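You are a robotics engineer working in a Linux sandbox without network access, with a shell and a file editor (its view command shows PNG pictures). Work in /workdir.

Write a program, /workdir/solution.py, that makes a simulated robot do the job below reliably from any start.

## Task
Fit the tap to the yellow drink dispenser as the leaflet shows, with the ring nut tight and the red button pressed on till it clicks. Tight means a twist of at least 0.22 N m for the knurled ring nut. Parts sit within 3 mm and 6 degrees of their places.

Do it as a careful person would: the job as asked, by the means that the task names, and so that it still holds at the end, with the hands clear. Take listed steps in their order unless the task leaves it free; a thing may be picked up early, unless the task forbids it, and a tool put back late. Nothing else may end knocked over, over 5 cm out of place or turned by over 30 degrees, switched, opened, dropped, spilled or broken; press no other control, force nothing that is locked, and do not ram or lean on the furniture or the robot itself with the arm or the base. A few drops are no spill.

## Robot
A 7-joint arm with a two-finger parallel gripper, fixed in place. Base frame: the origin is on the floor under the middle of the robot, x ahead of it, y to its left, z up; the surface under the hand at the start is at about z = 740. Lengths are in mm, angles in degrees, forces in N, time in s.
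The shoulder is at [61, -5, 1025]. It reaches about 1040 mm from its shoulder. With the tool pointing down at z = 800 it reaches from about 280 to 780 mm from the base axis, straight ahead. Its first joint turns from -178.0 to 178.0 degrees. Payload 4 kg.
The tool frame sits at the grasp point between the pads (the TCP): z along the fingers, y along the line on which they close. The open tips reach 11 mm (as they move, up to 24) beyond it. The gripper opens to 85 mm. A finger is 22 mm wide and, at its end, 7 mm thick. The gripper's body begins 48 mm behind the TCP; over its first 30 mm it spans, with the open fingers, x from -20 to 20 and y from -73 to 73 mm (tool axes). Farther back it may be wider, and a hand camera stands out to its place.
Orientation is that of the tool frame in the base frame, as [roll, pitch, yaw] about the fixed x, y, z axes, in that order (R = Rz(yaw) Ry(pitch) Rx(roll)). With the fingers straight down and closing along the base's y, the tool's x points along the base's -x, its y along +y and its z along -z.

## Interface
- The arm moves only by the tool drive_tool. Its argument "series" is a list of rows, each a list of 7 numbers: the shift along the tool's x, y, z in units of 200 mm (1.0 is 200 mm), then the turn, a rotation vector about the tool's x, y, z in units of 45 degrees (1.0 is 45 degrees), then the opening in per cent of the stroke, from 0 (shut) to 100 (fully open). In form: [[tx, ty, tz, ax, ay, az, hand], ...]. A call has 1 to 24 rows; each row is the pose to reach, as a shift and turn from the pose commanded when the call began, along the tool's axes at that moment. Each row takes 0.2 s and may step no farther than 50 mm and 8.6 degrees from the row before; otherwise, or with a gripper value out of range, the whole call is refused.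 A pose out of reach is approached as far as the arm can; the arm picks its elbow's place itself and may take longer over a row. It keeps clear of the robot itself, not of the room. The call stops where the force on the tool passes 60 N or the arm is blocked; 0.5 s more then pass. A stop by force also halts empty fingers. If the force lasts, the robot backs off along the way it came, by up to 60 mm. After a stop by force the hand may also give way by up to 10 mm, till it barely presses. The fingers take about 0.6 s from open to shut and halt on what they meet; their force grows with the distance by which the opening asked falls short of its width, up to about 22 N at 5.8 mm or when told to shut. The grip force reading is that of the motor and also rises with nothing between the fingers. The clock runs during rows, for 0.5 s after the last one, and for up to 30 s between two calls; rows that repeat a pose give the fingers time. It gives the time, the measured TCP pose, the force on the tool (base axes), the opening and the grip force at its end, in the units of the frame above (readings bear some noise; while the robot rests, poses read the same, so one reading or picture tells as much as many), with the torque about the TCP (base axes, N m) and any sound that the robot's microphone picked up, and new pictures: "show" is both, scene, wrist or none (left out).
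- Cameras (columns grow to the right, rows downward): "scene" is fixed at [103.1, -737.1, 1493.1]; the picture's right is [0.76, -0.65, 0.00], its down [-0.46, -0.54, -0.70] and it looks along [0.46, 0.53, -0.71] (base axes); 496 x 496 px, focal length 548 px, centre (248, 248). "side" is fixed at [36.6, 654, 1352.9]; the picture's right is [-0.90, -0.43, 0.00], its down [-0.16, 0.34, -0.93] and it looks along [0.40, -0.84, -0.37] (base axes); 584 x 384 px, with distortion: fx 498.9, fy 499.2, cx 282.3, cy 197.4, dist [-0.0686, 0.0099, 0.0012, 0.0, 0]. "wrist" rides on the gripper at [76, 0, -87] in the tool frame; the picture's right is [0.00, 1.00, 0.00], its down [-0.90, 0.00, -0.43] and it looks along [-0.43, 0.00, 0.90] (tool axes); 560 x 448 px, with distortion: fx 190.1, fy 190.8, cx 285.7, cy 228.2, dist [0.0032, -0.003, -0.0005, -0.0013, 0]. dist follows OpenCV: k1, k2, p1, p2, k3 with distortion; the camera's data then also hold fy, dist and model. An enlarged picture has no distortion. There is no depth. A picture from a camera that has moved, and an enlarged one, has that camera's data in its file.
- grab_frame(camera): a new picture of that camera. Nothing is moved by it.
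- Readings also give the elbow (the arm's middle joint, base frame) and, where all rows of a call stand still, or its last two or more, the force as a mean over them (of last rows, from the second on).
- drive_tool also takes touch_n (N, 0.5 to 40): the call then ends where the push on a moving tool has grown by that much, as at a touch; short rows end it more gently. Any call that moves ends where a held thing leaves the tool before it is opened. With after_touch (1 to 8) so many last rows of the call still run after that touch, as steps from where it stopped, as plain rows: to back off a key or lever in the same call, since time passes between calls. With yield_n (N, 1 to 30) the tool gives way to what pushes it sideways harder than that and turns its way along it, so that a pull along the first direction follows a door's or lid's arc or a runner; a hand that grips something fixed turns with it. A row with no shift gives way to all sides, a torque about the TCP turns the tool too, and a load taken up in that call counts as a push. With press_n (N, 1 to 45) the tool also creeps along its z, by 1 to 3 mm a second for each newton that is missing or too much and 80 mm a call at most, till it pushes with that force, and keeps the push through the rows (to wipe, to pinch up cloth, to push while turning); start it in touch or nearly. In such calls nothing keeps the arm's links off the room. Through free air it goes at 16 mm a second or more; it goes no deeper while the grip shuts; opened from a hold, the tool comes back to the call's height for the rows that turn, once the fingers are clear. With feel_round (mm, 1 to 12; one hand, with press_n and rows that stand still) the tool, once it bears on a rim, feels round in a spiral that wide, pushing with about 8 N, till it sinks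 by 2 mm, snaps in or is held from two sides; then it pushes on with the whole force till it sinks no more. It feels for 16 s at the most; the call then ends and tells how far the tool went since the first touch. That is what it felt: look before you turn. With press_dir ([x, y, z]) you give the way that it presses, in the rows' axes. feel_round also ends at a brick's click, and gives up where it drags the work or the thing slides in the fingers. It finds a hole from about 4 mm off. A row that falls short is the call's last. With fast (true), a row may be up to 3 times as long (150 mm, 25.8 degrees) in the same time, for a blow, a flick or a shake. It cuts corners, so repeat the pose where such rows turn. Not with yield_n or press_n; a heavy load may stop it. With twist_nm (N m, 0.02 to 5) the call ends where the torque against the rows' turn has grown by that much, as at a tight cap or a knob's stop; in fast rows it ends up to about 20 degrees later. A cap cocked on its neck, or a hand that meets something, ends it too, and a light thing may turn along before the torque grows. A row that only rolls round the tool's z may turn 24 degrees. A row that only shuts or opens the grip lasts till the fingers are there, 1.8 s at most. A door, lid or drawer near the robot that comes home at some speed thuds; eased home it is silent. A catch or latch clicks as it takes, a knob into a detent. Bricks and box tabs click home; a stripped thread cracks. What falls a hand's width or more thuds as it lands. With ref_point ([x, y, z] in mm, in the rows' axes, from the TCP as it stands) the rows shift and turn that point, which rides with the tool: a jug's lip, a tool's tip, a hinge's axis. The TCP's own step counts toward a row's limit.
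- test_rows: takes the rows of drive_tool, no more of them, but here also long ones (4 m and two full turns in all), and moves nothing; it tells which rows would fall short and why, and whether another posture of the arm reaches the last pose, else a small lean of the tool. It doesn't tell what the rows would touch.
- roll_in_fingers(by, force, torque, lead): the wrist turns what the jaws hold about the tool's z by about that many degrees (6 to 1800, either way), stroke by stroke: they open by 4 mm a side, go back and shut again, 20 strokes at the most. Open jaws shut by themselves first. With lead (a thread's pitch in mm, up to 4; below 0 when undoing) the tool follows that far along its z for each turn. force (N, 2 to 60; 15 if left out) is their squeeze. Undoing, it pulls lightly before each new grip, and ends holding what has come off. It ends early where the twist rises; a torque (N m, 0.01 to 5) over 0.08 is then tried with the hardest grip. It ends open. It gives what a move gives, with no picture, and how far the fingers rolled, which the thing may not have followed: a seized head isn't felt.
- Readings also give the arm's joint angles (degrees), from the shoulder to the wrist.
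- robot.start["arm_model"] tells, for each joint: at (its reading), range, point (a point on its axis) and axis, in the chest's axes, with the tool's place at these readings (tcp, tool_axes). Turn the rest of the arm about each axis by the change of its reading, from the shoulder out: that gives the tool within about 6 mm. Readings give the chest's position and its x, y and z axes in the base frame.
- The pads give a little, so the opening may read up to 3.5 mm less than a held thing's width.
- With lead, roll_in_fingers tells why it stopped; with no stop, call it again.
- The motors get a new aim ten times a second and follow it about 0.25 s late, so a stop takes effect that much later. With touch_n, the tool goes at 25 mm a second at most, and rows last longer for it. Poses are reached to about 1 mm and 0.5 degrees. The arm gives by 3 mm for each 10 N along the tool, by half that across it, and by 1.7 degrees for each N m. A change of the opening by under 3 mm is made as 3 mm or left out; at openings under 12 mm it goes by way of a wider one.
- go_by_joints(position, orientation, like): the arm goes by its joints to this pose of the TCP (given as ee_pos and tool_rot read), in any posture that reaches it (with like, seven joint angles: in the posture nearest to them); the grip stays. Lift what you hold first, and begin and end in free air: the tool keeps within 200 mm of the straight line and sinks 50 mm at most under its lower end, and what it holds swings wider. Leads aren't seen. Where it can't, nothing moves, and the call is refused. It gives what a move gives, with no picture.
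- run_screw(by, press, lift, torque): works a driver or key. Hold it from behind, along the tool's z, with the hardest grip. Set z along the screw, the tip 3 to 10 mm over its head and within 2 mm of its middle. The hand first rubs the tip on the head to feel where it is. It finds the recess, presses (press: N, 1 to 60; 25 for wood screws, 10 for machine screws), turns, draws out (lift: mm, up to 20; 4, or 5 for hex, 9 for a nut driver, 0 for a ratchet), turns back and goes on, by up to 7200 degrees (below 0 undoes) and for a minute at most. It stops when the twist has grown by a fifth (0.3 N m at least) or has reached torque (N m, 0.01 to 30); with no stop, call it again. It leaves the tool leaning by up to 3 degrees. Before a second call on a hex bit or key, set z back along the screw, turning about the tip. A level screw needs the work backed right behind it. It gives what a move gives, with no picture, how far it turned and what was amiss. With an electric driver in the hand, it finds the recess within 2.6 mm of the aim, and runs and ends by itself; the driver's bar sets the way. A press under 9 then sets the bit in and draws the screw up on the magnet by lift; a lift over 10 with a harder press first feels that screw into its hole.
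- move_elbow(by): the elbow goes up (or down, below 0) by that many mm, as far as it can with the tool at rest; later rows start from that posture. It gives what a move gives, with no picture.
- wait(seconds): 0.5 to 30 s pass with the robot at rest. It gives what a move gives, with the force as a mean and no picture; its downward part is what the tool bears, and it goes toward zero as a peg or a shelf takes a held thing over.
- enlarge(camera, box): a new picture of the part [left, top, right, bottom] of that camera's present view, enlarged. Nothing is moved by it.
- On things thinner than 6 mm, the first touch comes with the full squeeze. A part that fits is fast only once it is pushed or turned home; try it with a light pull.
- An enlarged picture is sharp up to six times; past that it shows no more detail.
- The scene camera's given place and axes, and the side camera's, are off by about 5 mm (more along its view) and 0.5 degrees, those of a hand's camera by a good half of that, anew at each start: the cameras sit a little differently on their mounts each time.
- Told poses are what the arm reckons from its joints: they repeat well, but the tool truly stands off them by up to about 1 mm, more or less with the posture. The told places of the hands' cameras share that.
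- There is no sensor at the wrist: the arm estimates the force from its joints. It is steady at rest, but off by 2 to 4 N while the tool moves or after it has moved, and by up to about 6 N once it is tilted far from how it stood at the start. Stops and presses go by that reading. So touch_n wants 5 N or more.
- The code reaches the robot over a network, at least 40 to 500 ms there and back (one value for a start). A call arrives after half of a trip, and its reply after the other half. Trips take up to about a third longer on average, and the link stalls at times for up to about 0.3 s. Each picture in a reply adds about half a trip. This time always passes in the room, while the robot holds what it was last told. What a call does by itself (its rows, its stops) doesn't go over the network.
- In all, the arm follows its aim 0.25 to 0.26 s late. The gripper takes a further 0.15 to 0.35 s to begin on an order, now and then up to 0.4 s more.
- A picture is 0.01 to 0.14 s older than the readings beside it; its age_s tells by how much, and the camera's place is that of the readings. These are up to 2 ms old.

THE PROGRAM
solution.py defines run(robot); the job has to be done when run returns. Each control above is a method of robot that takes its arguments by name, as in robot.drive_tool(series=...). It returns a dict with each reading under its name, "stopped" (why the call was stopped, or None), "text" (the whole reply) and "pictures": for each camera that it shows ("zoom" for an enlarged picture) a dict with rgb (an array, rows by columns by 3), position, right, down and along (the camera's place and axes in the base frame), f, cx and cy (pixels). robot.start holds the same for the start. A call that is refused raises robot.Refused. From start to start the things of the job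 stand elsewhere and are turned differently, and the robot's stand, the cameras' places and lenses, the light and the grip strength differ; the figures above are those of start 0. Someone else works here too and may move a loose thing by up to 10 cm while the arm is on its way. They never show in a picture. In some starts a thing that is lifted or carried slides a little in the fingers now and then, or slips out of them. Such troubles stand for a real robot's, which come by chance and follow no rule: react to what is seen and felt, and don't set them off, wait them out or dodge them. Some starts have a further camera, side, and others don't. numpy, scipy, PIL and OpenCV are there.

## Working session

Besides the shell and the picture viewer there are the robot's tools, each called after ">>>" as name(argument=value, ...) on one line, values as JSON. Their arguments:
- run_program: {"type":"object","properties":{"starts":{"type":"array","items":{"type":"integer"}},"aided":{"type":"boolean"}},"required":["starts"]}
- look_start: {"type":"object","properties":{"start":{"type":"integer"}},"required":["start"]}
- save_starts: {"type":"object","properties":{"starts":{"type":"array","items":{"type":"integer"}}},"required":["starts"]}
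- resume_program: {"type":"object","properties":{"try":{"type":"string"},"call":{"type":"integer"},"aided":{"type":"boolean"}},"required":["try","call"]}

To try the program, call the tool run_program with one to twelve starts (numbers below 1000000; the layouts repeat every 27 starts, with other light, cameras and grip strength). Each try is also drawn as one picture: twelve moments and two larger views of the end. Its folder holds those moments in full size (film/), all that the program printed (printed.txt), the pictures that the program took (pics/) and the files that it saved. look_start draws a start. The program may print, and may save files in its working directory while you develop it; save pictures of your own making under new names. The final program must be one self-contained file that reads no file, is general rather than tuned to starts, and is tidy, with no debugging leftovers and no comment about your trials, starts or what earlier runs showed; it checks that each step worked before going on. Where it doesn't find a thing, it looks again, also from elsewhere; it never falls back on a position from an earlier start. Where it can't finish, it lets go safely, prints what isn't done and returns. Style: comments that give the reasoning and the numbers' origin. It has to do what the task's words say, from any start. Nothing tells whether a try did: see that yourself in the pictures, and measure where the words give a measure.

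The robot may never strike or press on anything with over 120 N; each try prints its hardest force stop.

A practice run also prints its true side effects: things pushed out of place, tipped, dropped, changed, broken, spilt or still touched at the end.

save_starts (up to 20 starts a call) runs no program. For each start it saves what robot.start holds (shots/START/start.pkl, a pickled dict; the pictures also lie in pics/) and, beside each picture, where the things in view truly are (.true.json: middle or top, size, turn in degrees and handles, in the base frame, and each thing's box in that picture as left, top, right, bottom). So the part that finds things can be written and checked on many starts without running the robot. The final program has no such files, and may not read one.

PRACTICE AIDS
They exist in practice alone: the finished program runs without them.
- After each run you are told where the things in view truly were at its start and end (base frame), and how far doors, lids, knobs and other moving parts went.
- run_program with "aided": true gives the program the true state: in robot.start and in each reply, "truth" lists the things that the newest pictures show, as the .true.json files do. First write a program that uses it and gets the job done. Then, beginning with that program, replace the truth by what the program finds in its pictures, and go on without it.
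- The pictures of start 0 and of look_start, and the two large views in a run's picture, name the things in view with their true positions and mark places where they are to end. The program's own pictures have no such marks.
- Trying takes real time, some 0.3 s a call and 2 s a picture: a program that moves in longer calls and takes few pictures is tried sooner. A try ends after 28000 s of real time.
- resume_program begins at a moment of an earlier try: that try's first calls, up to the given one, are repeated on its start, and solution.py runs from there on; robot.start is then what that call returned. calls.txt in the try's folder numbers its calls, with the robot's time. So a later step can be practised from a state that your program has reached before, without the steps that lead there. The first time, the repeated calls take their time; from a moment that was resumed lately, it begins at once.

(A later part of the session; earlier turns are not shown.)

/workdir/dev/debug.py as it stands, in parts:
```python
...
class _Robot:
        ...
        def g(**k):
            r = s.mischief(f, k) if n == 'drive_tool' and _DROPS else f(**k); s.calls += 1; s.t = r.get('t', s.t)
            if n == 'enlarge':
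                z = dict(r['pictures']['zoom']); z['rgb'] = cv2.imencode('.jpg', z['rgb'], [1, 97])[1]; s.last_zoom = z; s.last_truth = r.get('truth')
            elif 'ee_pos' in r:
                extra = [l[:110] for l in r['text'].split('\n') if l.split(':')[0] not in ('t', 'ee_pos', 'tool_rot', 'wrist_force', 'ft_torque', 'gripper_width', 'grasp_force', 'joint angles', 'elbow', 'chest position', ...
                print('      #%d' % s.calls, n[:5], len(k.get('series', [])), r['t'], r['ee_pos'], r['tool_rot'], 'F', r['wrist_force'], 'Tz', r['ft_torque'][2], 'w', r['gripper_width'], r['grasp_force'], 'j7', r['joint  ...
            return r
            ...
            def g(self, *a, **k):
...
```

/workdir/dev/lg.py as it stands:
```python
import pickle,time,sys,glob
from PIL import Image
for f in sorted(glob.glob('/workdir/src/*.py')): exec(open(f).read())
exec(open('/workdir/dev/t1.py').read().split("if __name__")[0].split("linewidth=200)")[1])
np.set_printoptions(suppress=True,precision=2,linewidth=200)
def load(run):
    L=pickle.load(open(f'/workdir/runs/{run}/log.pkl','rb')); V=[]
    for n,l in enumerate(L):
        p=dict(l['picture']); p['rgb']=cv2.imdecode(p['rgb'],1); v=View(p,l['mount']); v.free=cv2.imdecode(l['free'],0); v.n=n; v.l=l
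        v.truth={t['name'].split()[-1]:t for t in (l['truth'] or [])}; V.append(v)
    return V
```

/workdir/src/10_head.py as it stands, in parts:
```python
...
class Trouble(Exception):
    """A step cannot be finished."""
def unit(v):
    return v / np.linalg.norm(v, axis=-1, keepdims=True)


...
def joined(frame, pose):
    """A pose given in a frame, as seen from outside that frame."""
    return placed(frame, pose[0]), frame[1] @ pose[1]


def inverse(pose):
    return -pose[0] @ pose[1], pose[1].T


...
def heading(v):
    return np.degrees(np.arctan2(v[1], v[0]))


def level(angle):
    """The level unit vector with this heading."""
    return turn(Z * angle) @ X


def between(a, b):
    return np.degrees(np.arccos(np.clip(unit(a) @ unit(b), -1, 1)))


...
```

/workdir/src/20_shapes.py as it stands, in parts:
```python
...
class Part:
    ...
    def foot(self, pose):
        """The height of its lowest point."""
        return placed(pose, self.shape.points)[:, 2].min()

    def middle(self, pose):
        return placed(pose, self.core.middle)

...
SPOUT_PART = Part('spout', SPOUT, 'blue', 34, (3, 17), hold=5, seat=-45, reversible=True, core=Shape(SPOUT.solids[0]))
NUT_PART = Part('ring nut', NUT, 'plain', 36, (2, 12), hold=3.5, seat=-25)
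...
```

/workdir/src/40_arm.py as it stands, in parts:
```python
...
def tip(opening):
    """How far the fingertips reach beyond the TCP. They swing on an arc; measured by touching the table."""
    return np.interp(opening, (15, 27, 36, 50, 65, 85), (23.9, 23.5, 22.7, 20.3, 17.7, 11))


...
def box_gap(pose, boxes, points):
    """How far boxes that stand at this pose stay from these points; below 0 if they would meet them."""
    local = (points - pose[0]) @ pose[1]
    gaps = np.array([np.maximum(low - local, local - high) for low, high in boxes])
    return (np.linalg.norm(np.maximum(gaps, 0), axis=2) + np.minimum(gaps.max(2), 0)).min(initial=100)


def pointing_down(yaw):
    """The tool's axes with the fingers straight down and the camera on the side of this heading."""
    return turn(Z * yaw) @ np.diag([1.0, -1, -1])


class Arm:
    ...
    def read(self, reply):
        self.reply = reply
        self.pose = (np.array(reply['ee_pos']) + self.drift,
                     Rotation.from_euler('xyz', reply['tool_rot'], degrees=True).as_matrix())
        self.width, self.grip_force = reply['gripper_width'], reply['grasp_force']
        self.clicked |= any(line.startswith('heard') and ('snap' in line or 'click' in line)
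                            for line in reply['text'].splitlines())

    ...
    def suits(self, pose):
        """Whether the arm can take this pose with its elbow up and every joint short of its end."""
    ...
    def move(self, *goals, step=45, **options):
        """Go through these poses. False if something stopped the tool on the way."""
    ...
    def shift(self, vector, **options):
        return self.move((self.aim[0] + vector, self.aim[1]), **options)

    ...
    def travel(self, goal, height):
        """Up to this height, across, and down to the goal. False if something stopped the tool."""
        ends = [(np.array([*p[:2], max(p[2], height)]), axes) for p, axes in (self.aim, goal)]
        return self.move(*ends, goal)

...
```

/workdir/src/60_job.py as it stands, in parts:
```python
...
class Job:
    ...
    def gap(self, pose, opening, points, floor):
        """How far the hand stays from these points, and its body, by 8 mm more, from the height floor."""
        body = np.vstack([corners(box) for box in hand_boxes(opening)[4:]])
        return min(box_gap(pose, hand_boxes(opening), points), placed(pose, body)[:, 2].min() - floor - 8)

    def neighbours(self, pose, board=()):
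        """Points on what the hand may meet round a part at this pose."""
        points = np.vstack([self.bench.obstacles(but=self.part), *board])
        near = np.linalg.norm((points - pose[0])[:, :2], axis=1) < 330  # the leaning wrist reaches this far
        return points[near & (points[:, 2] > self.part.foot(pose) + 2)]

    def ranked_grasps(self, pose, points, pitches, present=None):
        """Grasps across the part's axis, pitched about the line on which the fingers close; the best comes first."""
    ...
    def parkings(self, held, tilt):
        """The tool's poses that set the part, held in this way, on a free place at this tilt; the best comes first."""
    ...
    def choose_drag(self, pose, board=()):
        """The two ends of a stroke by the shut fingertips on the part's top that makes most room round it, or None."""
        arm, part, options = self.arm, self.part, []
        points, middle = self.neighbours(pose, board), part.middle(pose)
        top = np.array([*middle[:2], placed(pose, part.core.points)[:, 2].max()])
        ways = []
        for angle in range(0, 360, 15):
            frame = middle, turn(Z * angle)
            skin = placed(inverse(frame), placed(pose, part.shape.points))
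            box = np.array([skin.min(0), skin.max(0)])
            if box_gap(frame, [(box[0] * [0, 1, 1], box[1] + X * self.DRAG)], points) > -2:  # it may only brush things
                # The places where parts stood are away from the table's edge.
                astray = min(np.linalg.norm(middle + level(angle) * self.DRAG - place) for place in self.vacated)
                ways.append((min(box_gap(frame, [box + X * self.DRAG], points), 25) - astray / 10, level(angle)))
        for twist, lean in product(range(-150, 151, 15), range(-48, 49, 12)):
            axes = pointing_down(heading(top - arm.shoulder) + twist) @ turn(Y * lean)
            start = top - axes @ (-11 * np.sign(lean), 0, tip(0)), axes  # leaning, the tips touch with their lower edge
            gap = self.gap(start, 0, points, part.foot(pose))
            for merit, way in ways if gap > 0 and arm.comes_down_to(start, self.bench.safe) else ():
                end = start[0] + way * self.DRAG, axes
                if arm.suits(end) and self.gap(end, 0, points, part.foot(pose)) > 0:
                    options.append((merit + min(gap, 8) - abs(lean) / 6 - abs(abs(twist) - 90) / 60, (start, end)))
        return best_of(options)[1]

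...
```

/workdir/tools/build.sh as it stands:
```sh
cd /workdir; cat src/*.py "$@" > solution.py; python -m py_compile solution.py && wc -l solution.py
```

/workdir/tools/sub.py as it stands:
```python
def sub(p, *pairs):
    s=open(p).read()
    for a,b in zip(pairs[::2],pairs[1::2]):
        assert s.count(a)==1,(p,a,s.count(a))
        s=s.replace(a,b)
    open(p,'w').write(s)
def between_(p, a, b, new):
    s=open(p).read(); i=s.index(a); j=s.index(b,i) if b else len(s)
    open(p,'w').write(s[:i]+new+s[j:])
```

```bash
cd /workdir; cat dev/dragtest.py dev/fliptest.py; cat > /tmp/e.py <<'E'
exec(open('tools/sub.py').read())
p='src/60_job.py'
sub(p, '''        ways = []
        for angle in range(0, 360, 15):
''', '''        # A spout on edge can't be taken across its nozzle. Drawn along its axis, by the rim 12 mm ahead, it tips over.
        on_edge, ways = part is SPOUT_PART and abs(pose[1][2, 2]) < 0.3, []
        for angle in range(0, 360, 15):
''',
'''                ways.append((min(box_gap(frame, [box + X * self.DRAG], points), 25) - astray / 10, level(angle)))
''', '''                merit = min(box_gap(frame, [box + X * self.DRAG], points), 25) - astray / 10
                ways.append((merit + 100 * on_edge * abs(level(angle) @ pose[1][:, 2]), level(angle)))
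''',
'''                end = start[0] + way * self.DRAG, axes
                if arm.suits(end) and self.gap(end, 0, points, part.foot(pose)) > 0:
                    options.append((merit + min(gap, 8) - abs(lean) / 6 - abs(abs(twist) - 90) / 60, (start, end)))
''', '''                ends = [(start[0] + way * distance, axes) for distance in (12 * on_edge, self.DRAG)]
                if arm.suits(ends[1]) and self.gap(ends[1], 0, points, part.foot(pose)) > 0:
                    options.append((merit + min(gap, 8) - abs(lean) / 6 - abs(abs(twist) - 90) / 60, ends))
''')
E
python /tmp/e.py
cat > dev/edgetest.py <<'E'


# ---- dev: lay the spout on edge once
_EDGE = [True]
_cg, _cp, _pl, _fp = Job.choose_grasp, Job.choose_parking, Job.place, Job.fit_part
def _cg2(self, pose, board=(), present=None):
    if self.part is SPOUT_PART and _EDGE:
        G = self.ranked_grasps(pose, self.neighbours(pose, board), (-55, -35, 35, 55), present)
        G = [g for g in G if 70 > between(g[1][:, 1], pose[1][:, 1]) % 180 > 12 or 110 < between(g[1][:, 1], pose[1][:, 1]) < 168]
        G = [g for g in G if (joined(inverse(g), pose)[1][:, 0] @ Z) < 0 and self.parkings(joined(inverse(g), pose), 90)]
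        return G[0]
    return _cg(self, pose, board, present)
def _cp2(self, held):
    if self.part is SPOUT_PART and _EDGE:
        _EDGE.pop(); return self.parkings(held, 90)[0]
    return _cp(self, held)
def _pl2(self):
    return False if self.part is SPOUT_PART and _EDGE else _pl(self)
def _fp2(self, part):
    if part is NUT_PART: raise Trouble('test over')
    return _fp(self, part)
Job.choose_grasp, Job.choose_parking, Job.place, Job.fit_part = _cg2, _cp2, _pl2, _fp2
E
sh tools/build.sh dev/edgetest.py dev/debug.py
```

```text
_cg = Job.choose_grasp; _once = set()
def _cg2(self, pose, *a, **k):
    if self.part not in _once and self.part is not STEM_PART:
        _once.add(self.part); return None
    return _cg(self, pose, *a, **k)
Job.choose_grasp = _cg2

_se = Bench.search; _once = set()
def _se2(self, part, near):
    _se(self, part, near)
    if part is NUT_PART and not _once:
        _once.add(part); self.loose[part] = part.turned_over(self.loose[part]); self.upset.add(part)
Bench.search = _se2
1654 solution.py
```

>>> run_program(starts=[54,57], aided=true)

```text
start 54: the program ran to its end; ended at 733 s after 244 calls; force stops 0; side effects: none; picture: runs/030_start54/film.png
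truly, at the start (base frame, mm): drink dispenser middle [531.0, -186.0, 840.0], turned -47.0 degrees; tap seal middle [434.0, -384.0, 752.0], turned 113.0 degrees; tap spout middle [493.0, -424.0, 758.0], turned -90.0 degrees; valve stem middle [438.0, -568.0, 760.0], turned -109.0 degrees; knurled ring nut middle [496.0, -561.0, 747.0], turned 153.0 degrees; tap button middle [555.0, -402.0, 759.0], turned -90.0 degrees; tap parts board middle [495.0, -440.0, 752.0], turned -90.0 degrees; dispenser leaflet middle [819.0, -319.0, 873.0], turned -97.0 degrees
truly, at the end (base frame, mm): drink dispenser middle [531.0, -186.0, 840.0], turned -47.0 degrees; tap seal middle [589.0, -248.0, 891.0], turned 113.0 degrees; tap spout middle [599.0, -258.0, 905.0], turned -47.0 degrees; valve stem middle [438.0, -568.0, 760.0], turned -109.0 degrees; knurled ring nut middle [496.0, -561.0, 747.0], turned 153.0 degrees; tap button middle [560.0, -406.0, 759.0], turned -91.0 degrees; dispenser leaflet middle [819.0, -319.0, 873.0], turned -97.0 degrees; tap parts board middle [499.0, -442.0, 752.0], turned -90.0 degrees
truly, parts that move: brown mailer right front ear turns from 90 (shut) to 0 (open) degrees: -0 at the start, -0 to -0 on the way, -0 at the end; brown mailer front wall turns from 90 (shut) to 0 (open) degrees: 0 at the start, 0 to 0 on the way, 0 at the end
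Not finished: test over. Still to be fitted: ring nut, valve stem, button.
pick place! pick place! set_down ok pick place! set_down pick place! set_down ok
END real 460 s, 244 calls, 71 looks

start 57: the program ran to its end; ended at 149 s after 76 calls; force stops 0; side effects: none; picture: runs/030_start57/film.png
truly, at the start (base frame, mm): drink dispenser middle [345.0, -409.0, 840.0], turned -133.0 degrees; tap seal middle [105.0, -617.0, 752.0], turned -133.0 degrees; tap spout middle [184.0, -576.0, 758.0], turned 38.0 degrees; valve stem middle [31.0, -719.0, 760.0], turned 68.0 degrees; knurled ring nut middle [87.0, -752.0, 747.0], turned 36.0 degrees; tap button middle [214.0, -641.0, 759.0], turned -135.0 degrees
truly, at the end (base frame, mm): drink dispenser middle [345.0, -410.0, 840.0], turned -133.0 degrees; tap seal middle [287.0, -472.0, 891.0], turned -95.0 degrees; tap spout middle [184.0, -576.0, 758.0], turned 38.0 degrees; valve stem middle [31.0, -719.0, 760.0], turned 68.0 degrees; knurled ring nut middle [87.0, -752.0, 747.0], turned 36.0 degrees; tap button middle [214.0, -641.0, 759.0], turned -135.0 degrees; tap parts board middle [145.0, -626.0, 752.0], turned -135.0 degrees; dispenser leaflet middle [529.0, -723.0, 873.0], turned -148.0 degrees
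truly, parts that move: brown mailer front wall turns from 90 (shut) to 0 (open) degrees: 0 at the start, 0 to 0 on the way, 0 at the end; brown mailer right front ear turns from 90 (shut) to 0 (open) degrees: -0 at the start, -0 to -0 on the way, -0 at the end; brown mailer left front ear turns from 90 (shut) to 0 (open) degrees: -0 at the start, -0 to -0 on the way, -0 at the end
ok
IndexError('list index out of range') END real 68 s, 76 calls, 28 looks
```

```bash
cd /workdir; grep -v -E "^      #|    fit" runs/030_start54/trace.txt | sed -n 20,200p | cut -c1-200
```

```text
    spot [13] spout 0.92@0[ 498 -408  750]
    spot [13] seal 0.93@0[ 434 -383  752]
    spot [13] valve stem 0.34@0[ 233 -286  768]
    spot [14] ring nut 0.88@0[ 497 -560  747]
    spot [14] holder 0.87@0[ 553 -477  756]
    spot [14] valve stem 0.61@0[ 438 -568  760]
  < {'button': [555.5, -398.2, 740.0], 'spout': [498.1, -408.0, 740.0], 'seal': [434.0, -382.7, 748.0], 'ring nut': [496.6, -559.8, 740.0], 'holder': [552.5, -477.1, 748.0], 'valve stem': [437.8, -567
  < get_ready None
  > fit_part seal seal #34
  > pick seal #34
  > search seal  #34
  > confirm seal  #34
    spot [15, 16] seal 0.92@0[ 434 -383  752]
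  < confirm True [ 434.07 -382.87  748.04] axis [0. 0. 1.]
  < search None [ 434.07 -382.87  748.04] axis [0. 0. 1.]
  > choose_grasp seal #38
  < choose_grasp [ 434.07 -382.87  771.94] polar [90.67  0.   -0.  ] pitch 0
  > hover seal #38
  < hover True
    spot [17] spout 0.93@0[ 493 -408  758]
    spot [17] button 0.47@0[ 552 -398  752]
  > choose_grasp seal #43
  < choose_grasp [ 434.23 -382.72  771.94] polar [90.65  0.   -0.  ] pitch 0
  > take seal #43
  > inspect seal #48
  < inspect True [-0.16 -0.03 24.17] axis [ 0.01  0.   -1.  ] x [0.71 0.71 0.  ] n 4
  < take True
  < pick True
  > place seal #49
  > inspect seal #50
  < inspect False
  < place False
  > pick seal #51
  > search seal  #51
    spot [21] seal 0.55@90[ 625 -135  902]
  > confirm seal  #57
    spot [22, 23, 24] seal 0.25@79[ 600 -103  914] 0.11@90[ 613 -116  902]
  < confirm False
    spot [21] seal 0.55@90[ 625 -135  902]
  > confirm seal  #63
    spot [25, 26, 27] seal 0.23@79[ 606 -110  912] 0.11@90[ 614 -117  902]
  < confirm False
    spot [21] seal 0.55@90[ 625 -135  902]
  > confirm seal  #69
    spot [28, 29, 30] seal 0.22@79[ 607 -112  909] 0.10@90[ 613 -116  902]
  < confirm False
    spot [31] seal 0.73@90[ 445 -348  758] 0.40@40[ 446 -349  754] 0.38@20[ 446 -351  757]
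  > confirm seal  #78
    spot [32, 33, 34] seal 0.64@90[ 446 -347  755] 0.63@90[ 445 -348  758] 0.26@54[ 446 -347  757]
  < confirm True [ 445.44 -343.03  755.36] axis [ 0.07 -1.    0.  ]
  < search None [ 445.44 -343.03  755.36] axis [ 0.07 -1.    0.  ]
  > choose_grasp seal #84
  < choose_grasp [ 446.25 -354.37  764.17] polar [-43.34  23.87  25.29] pitch 55
  > hover seal #84
  < hover True
    spot [35] spout 0.81@0[ 494 -408  758]
    spot [35] ring nut 0.33@0[ 304 -248  747]
  > choose_grasp seal #89
  < choose_grasp [ 447.11 -352.61  764.17] polar [-41.16  22.89  26.18] pitch 55
  > take seal #89
  > inspect seal #97
  < inspect True [-3.45  0.1  11.7 ] axis [ 0.81 -0.   -0.58] x [0.58 0.   0.81] n 1
  < take True
  < pick True
  > place seal #98
  < place False
  > set_down seal #99
  < set_down None
  > pick seal #109
  > search seal  #109
  > confirm seal  #109
    spot [38, 39, 40] seal 0.93@0[ 435 -383  752] 0.87@1[ 435 -383  752] 0.80@20[ 435 -382  749]
  < confirm True [ 434.61 -383.07  748.04] axis [0. 0. 1.]
  < search None [ 434.61 -383.07  748.04] axis [0. 0. 1.]
  > choose_grasp seal #116
  < choose_grasp [ 434.61 -383.07  771.94] polar [-89.35   0.    -0.  ] pitch 0
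  > hover seal #116
  < hover True
    spot [41] spout 0.80@0[ 493 -409  758]
    spot [41] holder 0.53@0[ 538 -404  756]
  > choose_grasp seal #121
  < choose_grasp [ 434.72 -382.75  771.94] polar [-89.38   0.    -0.  ] pitch 0
  > take seal #121
  > inspect seal #130
  < inspect True [ 0.08 -0.08 23.57] axis [-0. -0. -1.] x [-0.71 -0.71  0.  ] n 4
  < take True
  < pick True
  > place seal #131
  > inspect seal #132
  < inspect True [ 0.3  -0.19 23.58] axis [-0. -0. -1.] x [-0.71 -0.71  0.  ] n 5
  > measure_stub  #134
  < measure_stub True [ 588.44 -246.9   940.04] -47.0 
  > inspect seal #137
  < inspect True [ 0.25 -0.07 23.49] axis [-0. -0. -1.] x [-0.71 -0.71  0.  ] n 6
  < place True
  > on_stub seal #144
  > measure_stub  #149
  < measure_stub True [ 588.39 -247.18  940.04] -47.0 
  < on_stub [0.64 0.03 0.62] 0.0
  < fit_part None
  > fit_part spout seal #149
  > pick spout #149
  > search spout  #149
  > confirm spout  #149
    spot [49, 50] spout 0.79@0[ 493 -409  758]
  < confirm True [ 493.18 -408.88  748.04] axis [0. 0. 1.]
  < search None [ 493.18 -408.88  748.04] axis [0. 0. 1.]
  > choose_grasp spout #153
  < choose_grasp [ 491.3  -416.    774.28] polar [-60.82  30.56  17.06] pitch 35
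  > hover spout #153
  < hover True
    spot [51] button 0.85@0[ 555 -401  760]
    spot [51] holder 0.71@0[ 553 -477  756]
  > choose_grasp spout #158
  < choose_grasp [ 491.1  -415.99  774.28] polar [-61.38  30.72  16.76] pitch 35
  > take spout #158
  > inspect spout #166
  < inspect True [ 8.73 -0.19 25.22] axis [-0.57 -0.   -0.82] x [ 0.79 -0.25 -0.55] n 4
  < take True
  < pick True
  > place spout #167
  < place False
  > set_down spout #168
  < set_down None
  > pick spout #178
  > search spout  #178
  > confirm spout  #178
    spot [54, 55, 56] spout 0.71@89[ 434 -382  764] 0.70@90[ 435 -383  765] 0.24@20[ 438 -384  755]
  < confirm True [ 441.78 -375.53  763.4 ] axis [-0.73 -0.68  0.02]
  < search None [ 441.78 -375.53  763.4 ] axis [-0.73 -0.68  0.02]
  > choose_grasp spout #185
  < choose_grasp [ 424.03 -392.    770.55] polar [90.79 53.83 -0.41] pitch 35
  > hover spout #185
  < hover True
    spot [57] button 0.90@0[ 556 -401  760]
    spot [57] ring nut 0.21@0[ 437 -362  747]
  > choose_grasp spout #190
  < choose_grasp [ 424.71 -392.26  770.55] polar [91.24 53.83  0.01] pitch 35
  > take spout #190
  > inspect spout #196
  < inspect True [10.83 -0.13 23.72] axis [-0.59 -0.01 -0.81] x [ 0.62 -0.65 -0.45] n 1
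  < take True
  < pick True
  > place spout #197
  < place False
  > set_down spout #198
  < set_down None
  > pick spout #208
  > search spout  #208
  > confirm spout  #208
    spot [60, 61, 62] spout 0.87@0[ 434 -383  758] 0.81@2[ 434 -382  757] 0.62@20[ 433 -380  760]
  < confirm True [ 434.05 -382.8   748.04] axis [0. 0. 1.]
  < search None [ 434.05 -382.8   748.04] axis [0. 0. 1.]
  > choose_grasp spout #214
  < choose_grasp [ 434.05 -382.8   775.91] polar [-46.83   0.    -0.  ] pitch 0
  > hover spout #214
  < hover True
  > choose_grasp spout #219
  < choose_grasp [ 433.9  -382.72  775.91] polar [-46.47   0.    -0.  ] pitch 0
  > take spout #219
  > inspect spout #224
  < inspect True [-3.49  0.08 31.7 ] axis [ 0.43 -0.01 -0.9 ] x [0.9  0.01 0.43] n 1
  < take True
  < pick True
  > place spout #225
  > inspect spout #226
  < inspect True [-3.55  0.21 31.66] axis [ 0.43 -0.01 -0.9 ] x [0.9  0.01 0.43] n 2
  > measure_stub  #228
  < measure_stub True [ 588.06 -247.46  940.04] -47.0 
  > inspect spout #232
  < inspect True [-3.66  0.21 31.67] axis [ 0.43 -0.01 -0.9 ] x [0.9  0.01 0.43] n 3
  < place True
  > on_stub spout #238
  > measure_stub  #243
  < measure_stub True [ 588.15 -246.89  940.04] -47.0 
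  < on_stub [0.36 0.2  0.25] 0.0
  < fit_part None
  > fit_part ring nut spout #243
Not finished: test over. Still to be fitted: ring nut, valve stem, button.
  > withdraw spout #243
  < withdraw None
```

View /workdir/runs/030_start54/film.png

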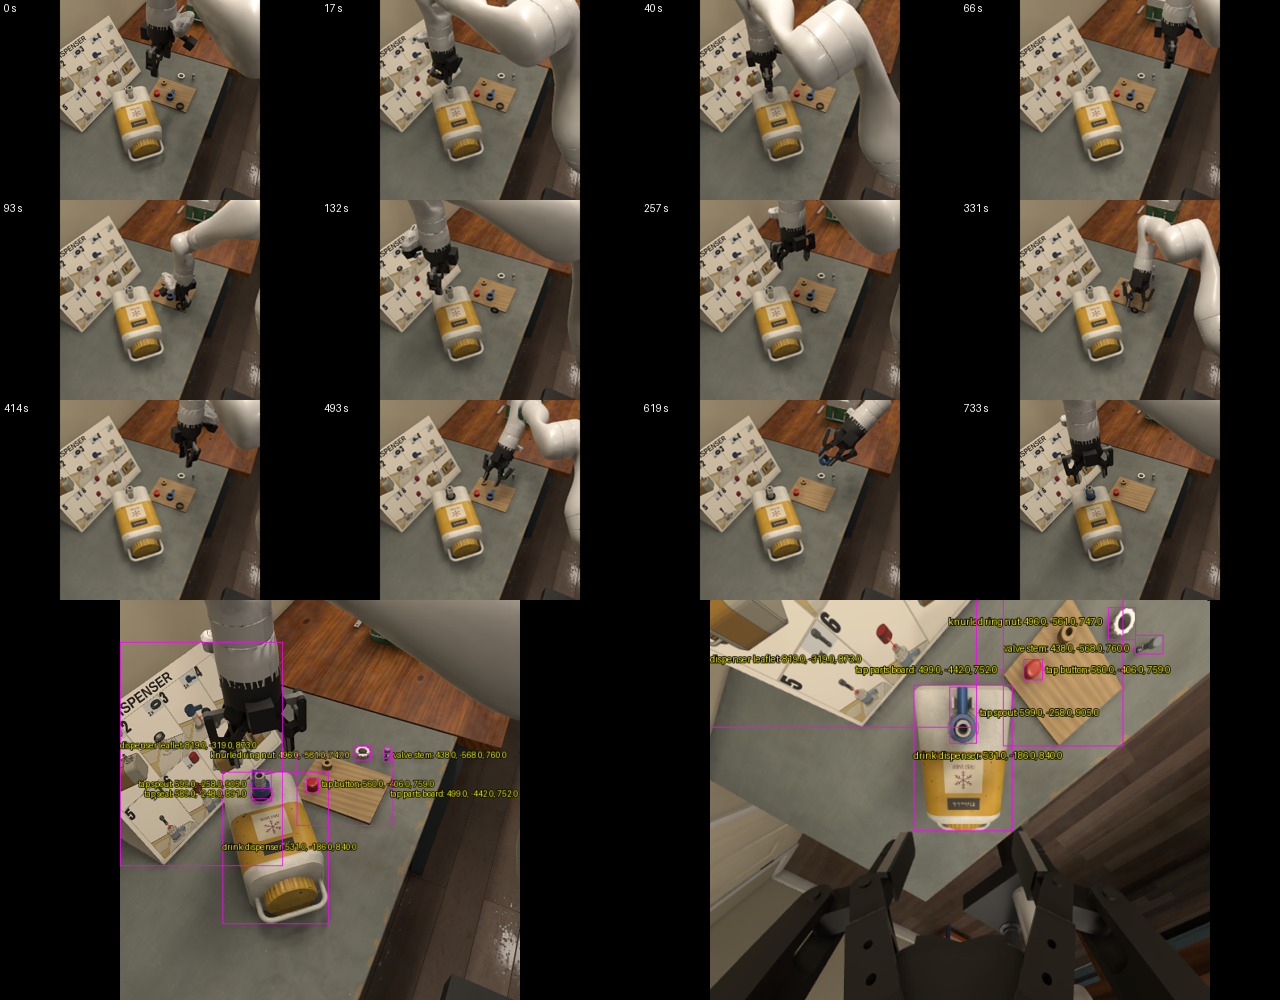

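```bash
cd /workdir; ls runs/030_start54; sed -n '/take spout #219/,/on_stub spout/p' runs/030_start54/trace.txt | cut -c1-200; cat > /tmp/v.py <<'E'
exec(open('dev/lg.py').read())
V=load('030_start54'); ims=[Image.fromarray(V[n].rgb.astype(np.uint8)).resize((420,336)) for n in (54,55,56,58,59,64,65,66,68)]
o=Image.new('RGB',(1260,1008))
for i,im in enumerate(ims): o.paste(im,(i%3*420,i//3*336))
o.save('pics/a.png')
E
python /tmp/v.py
```

```text
calls.txt
film
film.png
fits0.jpg
fits1.jpg
fits2.jpg
log.pkl
pics
printed.txt
solution.py
trace.txt
  > take spout #219
      #220 drive 2 693.3 [434.3, -382.4, 792.5] [-180.0, 0.1, -92.4] F [1.2, 0.3, 0.3] Tz -0.09 w 46.3 0.0 j7 -41.0
      #221 drive 7 695.4 [434.4, -382.5, 775.3] [-180.0, 0.0, -91.9] F [0.8, -0.2, 1.6] Tz -0.07 w 46.3 0.1 j7 -40.3
      #222 drive 2 697.0 [434.5, -382.6, 775.5] [-180.0, 0.0, -91.9] F [0.8, -0.2, 1.6] Tz -0.06 w 34.1 41.8 j7 -40.3
      #223 drive 4 698.5 [435.0, -382.7, 792.9] [-180.0, 0.0, -91.9] F [0.9, 0.7, 0.4] Tz -0.16 w 34.1 41.7 j7 -41.5
      #224 drive 2 699.6 [434.6, -382.7, 828.3] [-179.9, 0.0, -91.9] F [0.8, 0.4, 0.4] Tz -0.1 w 34.1 42.1 j7 -41.6
  > inspect spout #224
    fit 65 spout 0.88 [ 434.16 -379.25  796.61] tilt 25.5 yaw -92.8
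    fit 65 spout 0.28 [ 434.27 -383.92  803.6 ] tilt 10.0 yaw -95.1
    fit 65 spout 0.88 [ 434.23 -379.25  796.59] tilt 25.5 yaw -92.8
  < inspect True [-3.49  0.08 31.7 ] axis [ 0.43 -0.01 -0.9 ] x [0.9  0.01 0.43] n 1
  < take True
  < pick True
  > place spout #225
      #226 drive 13 704.1 [538.6, -194.1, 981.5] [-179.3, -25.5, -46.3] F [0.1, 0.5, -0.4] Tz -0.07 w 34.1 42.4 j7 -43.9
  > inspect spout #226
    fit 66 spout 0.88 [ 545.85 -201.44  951.77] tilt 0.3 yaw -46.6
    fit 66 spout 0.88 [ 545.87 -201.45  951.75] tilt 0.2 yaw -46.6
    fit 66 spout 0.88 [ 545.85 -201.45  951.78] tilt 0.3 yaw -46.6
  < inspect True [-3.55  0.21 31.66] axis [ 0.43 -0.01 -0.9 ] x [0.9  0.01 0.43] n 2
  > measure_stub  #228
    fit 67 stub 0.85 [ 588.06 -247.46  940.04] tilt 0.0 yaw -47.0
  < measure_stub True [ 588.06 -247.46  940.04] -47.0 
      #229 drive 3 707.3 [580.3, -239.5, 975.4] [-179.3, -25.5, -46.4] F [0.2, 0.6, -1.5] Tz -0.1 w 34.1 42.0 j7 -38.5
      #230 drive 2 708.5 [580.4, -239.4, 975.3] [-179.3, -25.5, -46.3] F [0.1, 0.6, -1.5] Tz -0.09 w 34.1 41.6 j7 -38.5
      #231 drive 2 709.7 [581.0, -240.6, 975.2] [-179.3, -25.5, -46.3] F [0.1, 0.7, -1.3] Tz -0.16 w 34.1 41.4 j7 -38.3
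      #232 drive 2 710.8 [580.6, -240.5, 976.3] [-178.8, -25.7, -47.1] F [1.2, 0.2, -1.1] Tz -0.19 w 34.1 41.1 j7 -38.8
  > inspect spout #232
    fit 68 spout 0.84 [ 588.02 -247.74  946.49] tilt 0.4 yaw -47.2
    fit 68 spout 0.84 [ 588.02 -247.74  946.5 ] tilt 0.4 yaw -47.2
    fit 68 spout 0.84 [ 588.02 -247.74  946.5 ] tilt 0.4 yaw -47.2
  < inspect True [-3.66  0.21 31.67] axis [ 0.43 -0.01 -0.9 ] x [0.9  0.01 0.43] n 3
      #234 drive 2 713.0 [581.1, -240.2, 972.7] [-179.3, -25.5, -46.8] F [0.6, 0.8, -0.4] Tz -0.09 w 34.1 41.6 j7 -39.1
      #235 drive 18 717.4 [581.2, -240.0, 924.8] [-179.4, -25.5, -46.9] F [0.5, 1.4, 2.6] Tz -0.02 w 34.1 41.3 j7 -42.1
      #236 drive 2 718.5 [581.2, -240.0, 924.8] [-179.4, -25.5, -46.9] F [0.4, 1.4, 2.4] Tz -0.03 w 34.1 42.3 j7 -42.2
  < place True
      #237 drive 2 720.0 [581.3, -239.9, 922.7] [-179.4, -25.6, -46.4] F [0.9, 0.6, -1.0] Tz -0.11 w 42.7 0.0 j7 -41.7
      #238 drive 5 721.7 [581.0, -239.8, 963.5] [-179.3, -25.6, -46.4] F [1.1, 0.9, -1.1] Tz -0.22 w 42.7 0.0 j7 -38.9
  > on_stub spout #238
```

View /workdir/pics/a.png

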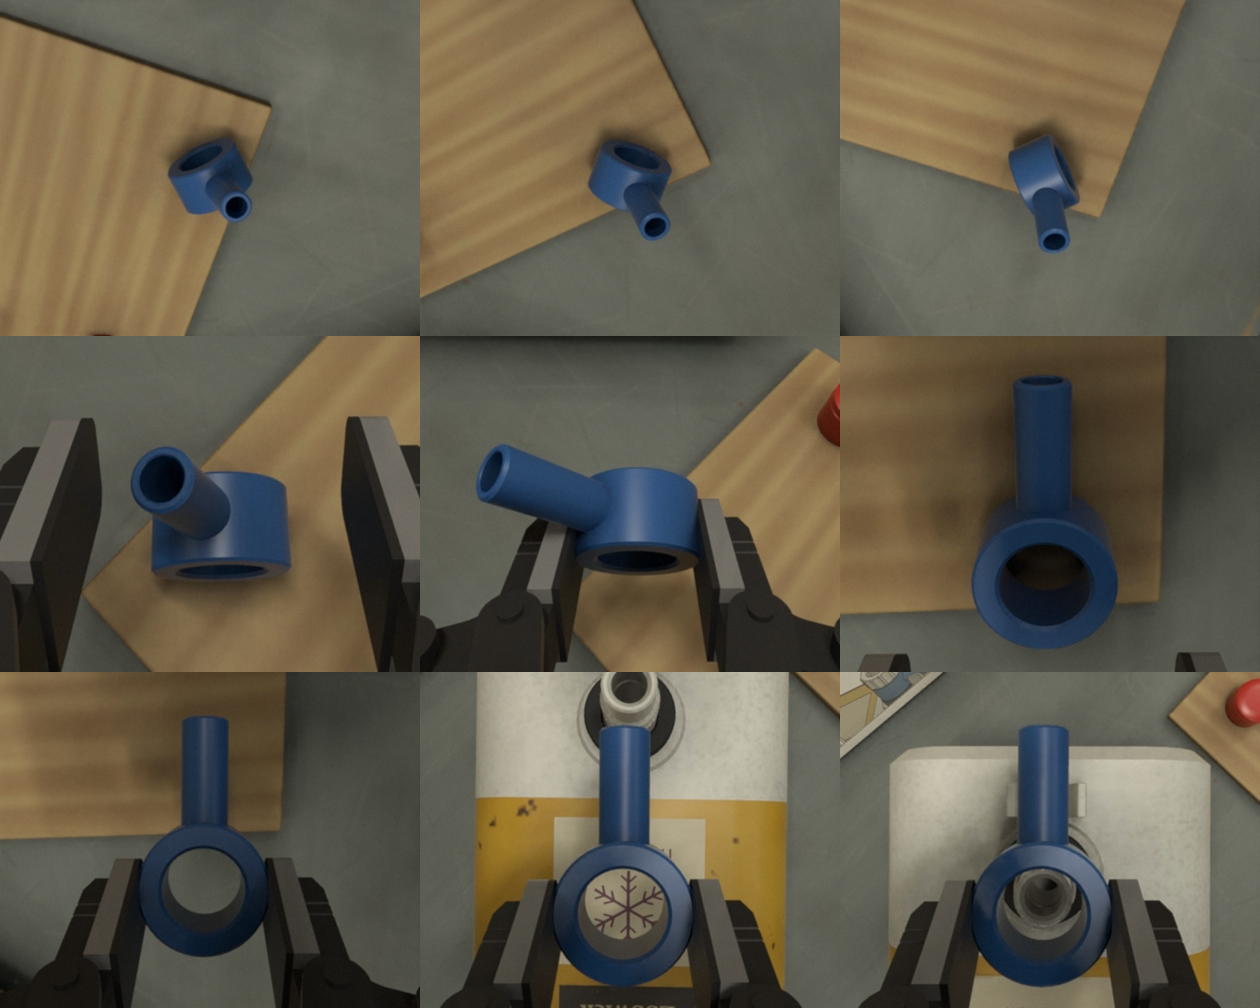

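```bash
cd /workdir; cat > dev/edgetest.py <<'E'


# ---- dev: lay the spout on edge once
_EDGE = [True]
_cg, _cp, _pl, _fp, _lg = Job.choose_grasp, Job.choose_parking, Job.place, Job.fit_part, Job.let_go
def _cg2(self, pose, board=(), present=None):
    if self.part is SPOUT_PART and _EDGE:
        G = self.ranked_grasps(pose, self.neighbours(pose, board), (-55, -35, 35, 55), present)
        G = [g for g in G if (joined(inverse(g), pose)[1][:, 0] @ Z) < 0 and self.parkings(joined(inverse(g), pose), 90)]
        return G[0]
    return _cg(self, pose, board, present)
def _cp2(self, held):
    if self.part is SPOUT_PART and _EDGE:
        return self.parkings(held, 90)[0]
    return _cp(self, held)
def _pl2(self):
    return False if self.part is SPOUT_PART and _EDGE else _pl(self)
def _lg2(self):
    if self.part is SPOUT_PART and _EDGE:
        _EDGE.pop(); arm = self.arm; pose = joined(arm.pose, self.held); mid = self.part.middle(pose)
        _lg(self); side = unit(np.cross(pose[1][:, 2], Z)); side *= np.sign(side @ (mid - arm.shoulder) * -1) or 1
        ax = pointing_down(heading(mid - arm.shoulder) + 90); arm.opening = 0
        a = mid - side * 26 + Z * (26 + tip(0))
        arm.travel((a + Z * 30, ax), self.bench.safe); arm.move((a, ax), step=8); arm.move((a + side * 48, ax), step=4); arm.shift(Z * 60)
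        del self.bench.loose[self.part]; self.last = mid
        return
    _lg(self)
def _fp2(self, part):
    if part is NUT_PART: raise Trouble('test over')
    return _fp(self, part)
Job.choose_grasp, Job.choose_parking, Job.place, Job.fit_part, Job.let_go = _cg2, _cp2, _pl2, _fp2, _lg2
E
sh tools/build.sh dev/edgetest.py dev/debug.py; grep -n "fit_part spout" runs/030_start54/trace.txt
```

```text
1663 solution.py
257:  > fit_part spout seal #149
```

>>> run_program(starts=[55,59], aided=true)

```text
start 55: the program ran to its end; ended at 329 s after 148 calls; force stops 0; side effects: none; picture: runs/031_start55/film.png
truly, at the start (base frame, mm): drink dispenser middle [287.0, -403.0, 840.0], turned 119.0 degrees; tap seal middle [100.0, -521.0, 752.0], turned -133.0 degrees; tap spout middle [129.0, -578.0, 758.0], turned -133.0 degrees; valve stem middle [-25.0, -644.0, 760.0], turned -115.0 degrees; knurled ring nut middle [26.0, -706.0, 747.0], turned -168.0 degrees; tap button middle [167.0, -611.0, 759.0], turned 141.0 degrees; tap parts board middle [119.0, -591.0, 752.0], turned -133.0 degrees
truly, at the end (base frame, mm): drink dispenser middle [287.0, -403.0, 840.0], turned 119.0 degrees; tap seal middle [245.0, -328.0, 891.0], turned -43.0 degrees; tap spout middle [239.0, -316.0, 905.0], turned 119.0 degrees; valve stem middle [-25.0, -644.0, 760.0], turned -115.0 degrees; knurled ring nut middle [26.0, -706.0, 747.0], turned -168.0 degrees; tap button middle [167.0, -611.0, 759.0], turned 141.0 degrees
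truly, parts that move: brown mailer front wall turns from 90 (shut) to 0 (open) degrees: 0 at the start, 0 to 0 on the way, 0 at the end; brown mailer right front ear turns from 90 (shut) to 0 (open) degrees: -0 at the start, -0 to -0 on the way, -0 at the end; brown mailer left front ear turns from 90 (shut) to 0 (open) degrees: -0 at the start, -0 to -0 on the way, -0 at the end
Not finished: test over. Still to be fitted: ring nut, valve stem, button.
ok pick place! set_down ok
END real 182 s, 148 calls, 42 looks

start 59: the program ran to its end; ended at 451 s after 167 calls; force stops 0; side effects: none; picture: runs/031_start59/film.png
truly, at the start (base frame, mm): drink dispenser middle [322.0, -486.0, 840.0], turned -89.0 degrees; tap seal middle [107.0, -590.0, 752.0], turned -136.0 degrees; tap spout middle [133.0, -648.0, 758.0], turned -136.0 degrees; valve stem middle [74.0, -766.0, 760.0], turned 31.0 degrees; knurled ring nut middle [3.0, -709.0, 747.0], turned -90.0 degrees; tap button middle [191.0, -678.0, 759.0], turned -136.0 degrees; tap parts board middle [123.0, -661.0, 752.0], turned -136.0 degrees
truly, at the end (base frame, mm): drink dispenser middle [322.0, -486.0, 840.0], turned -89.0 degrees; tap seal middle [323.0, -572.0, 891.0], turned 124.0 degrees; tap spout middle [324.0, -586.0, 905.0], turned -89.0 degrees; valve stem middle [74.0, -766.0, 760.0], turned 31.0 degrees; knurled ring nut middle [3.0, -709.0, 747.0], turned -90.0 degrees; tap button middle [191.0, -678.0, 759.0], turned -136.0 degrees; dispenser leaflet middle [486.0, -754.0, 873.0], turned -133.0 degrees; tap parts board middle [123.0, -661.0, 752.0], turned -136.0 degrees
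Not finished: test over. Still to be fitted: ring nut, valve stem, button.
ok pick place! set_down drag! pick! ok
END real 275 s, 167 calls, 50 looks
```

```bash
cd /workdir; sh tools/build.sh dev/debug.py; df -h /workdir | tail -1; du -sh runs
```

```text
1632 solution.py
/dev/vda        252G  3.5G   78G   5% /
2.0G	runs
```

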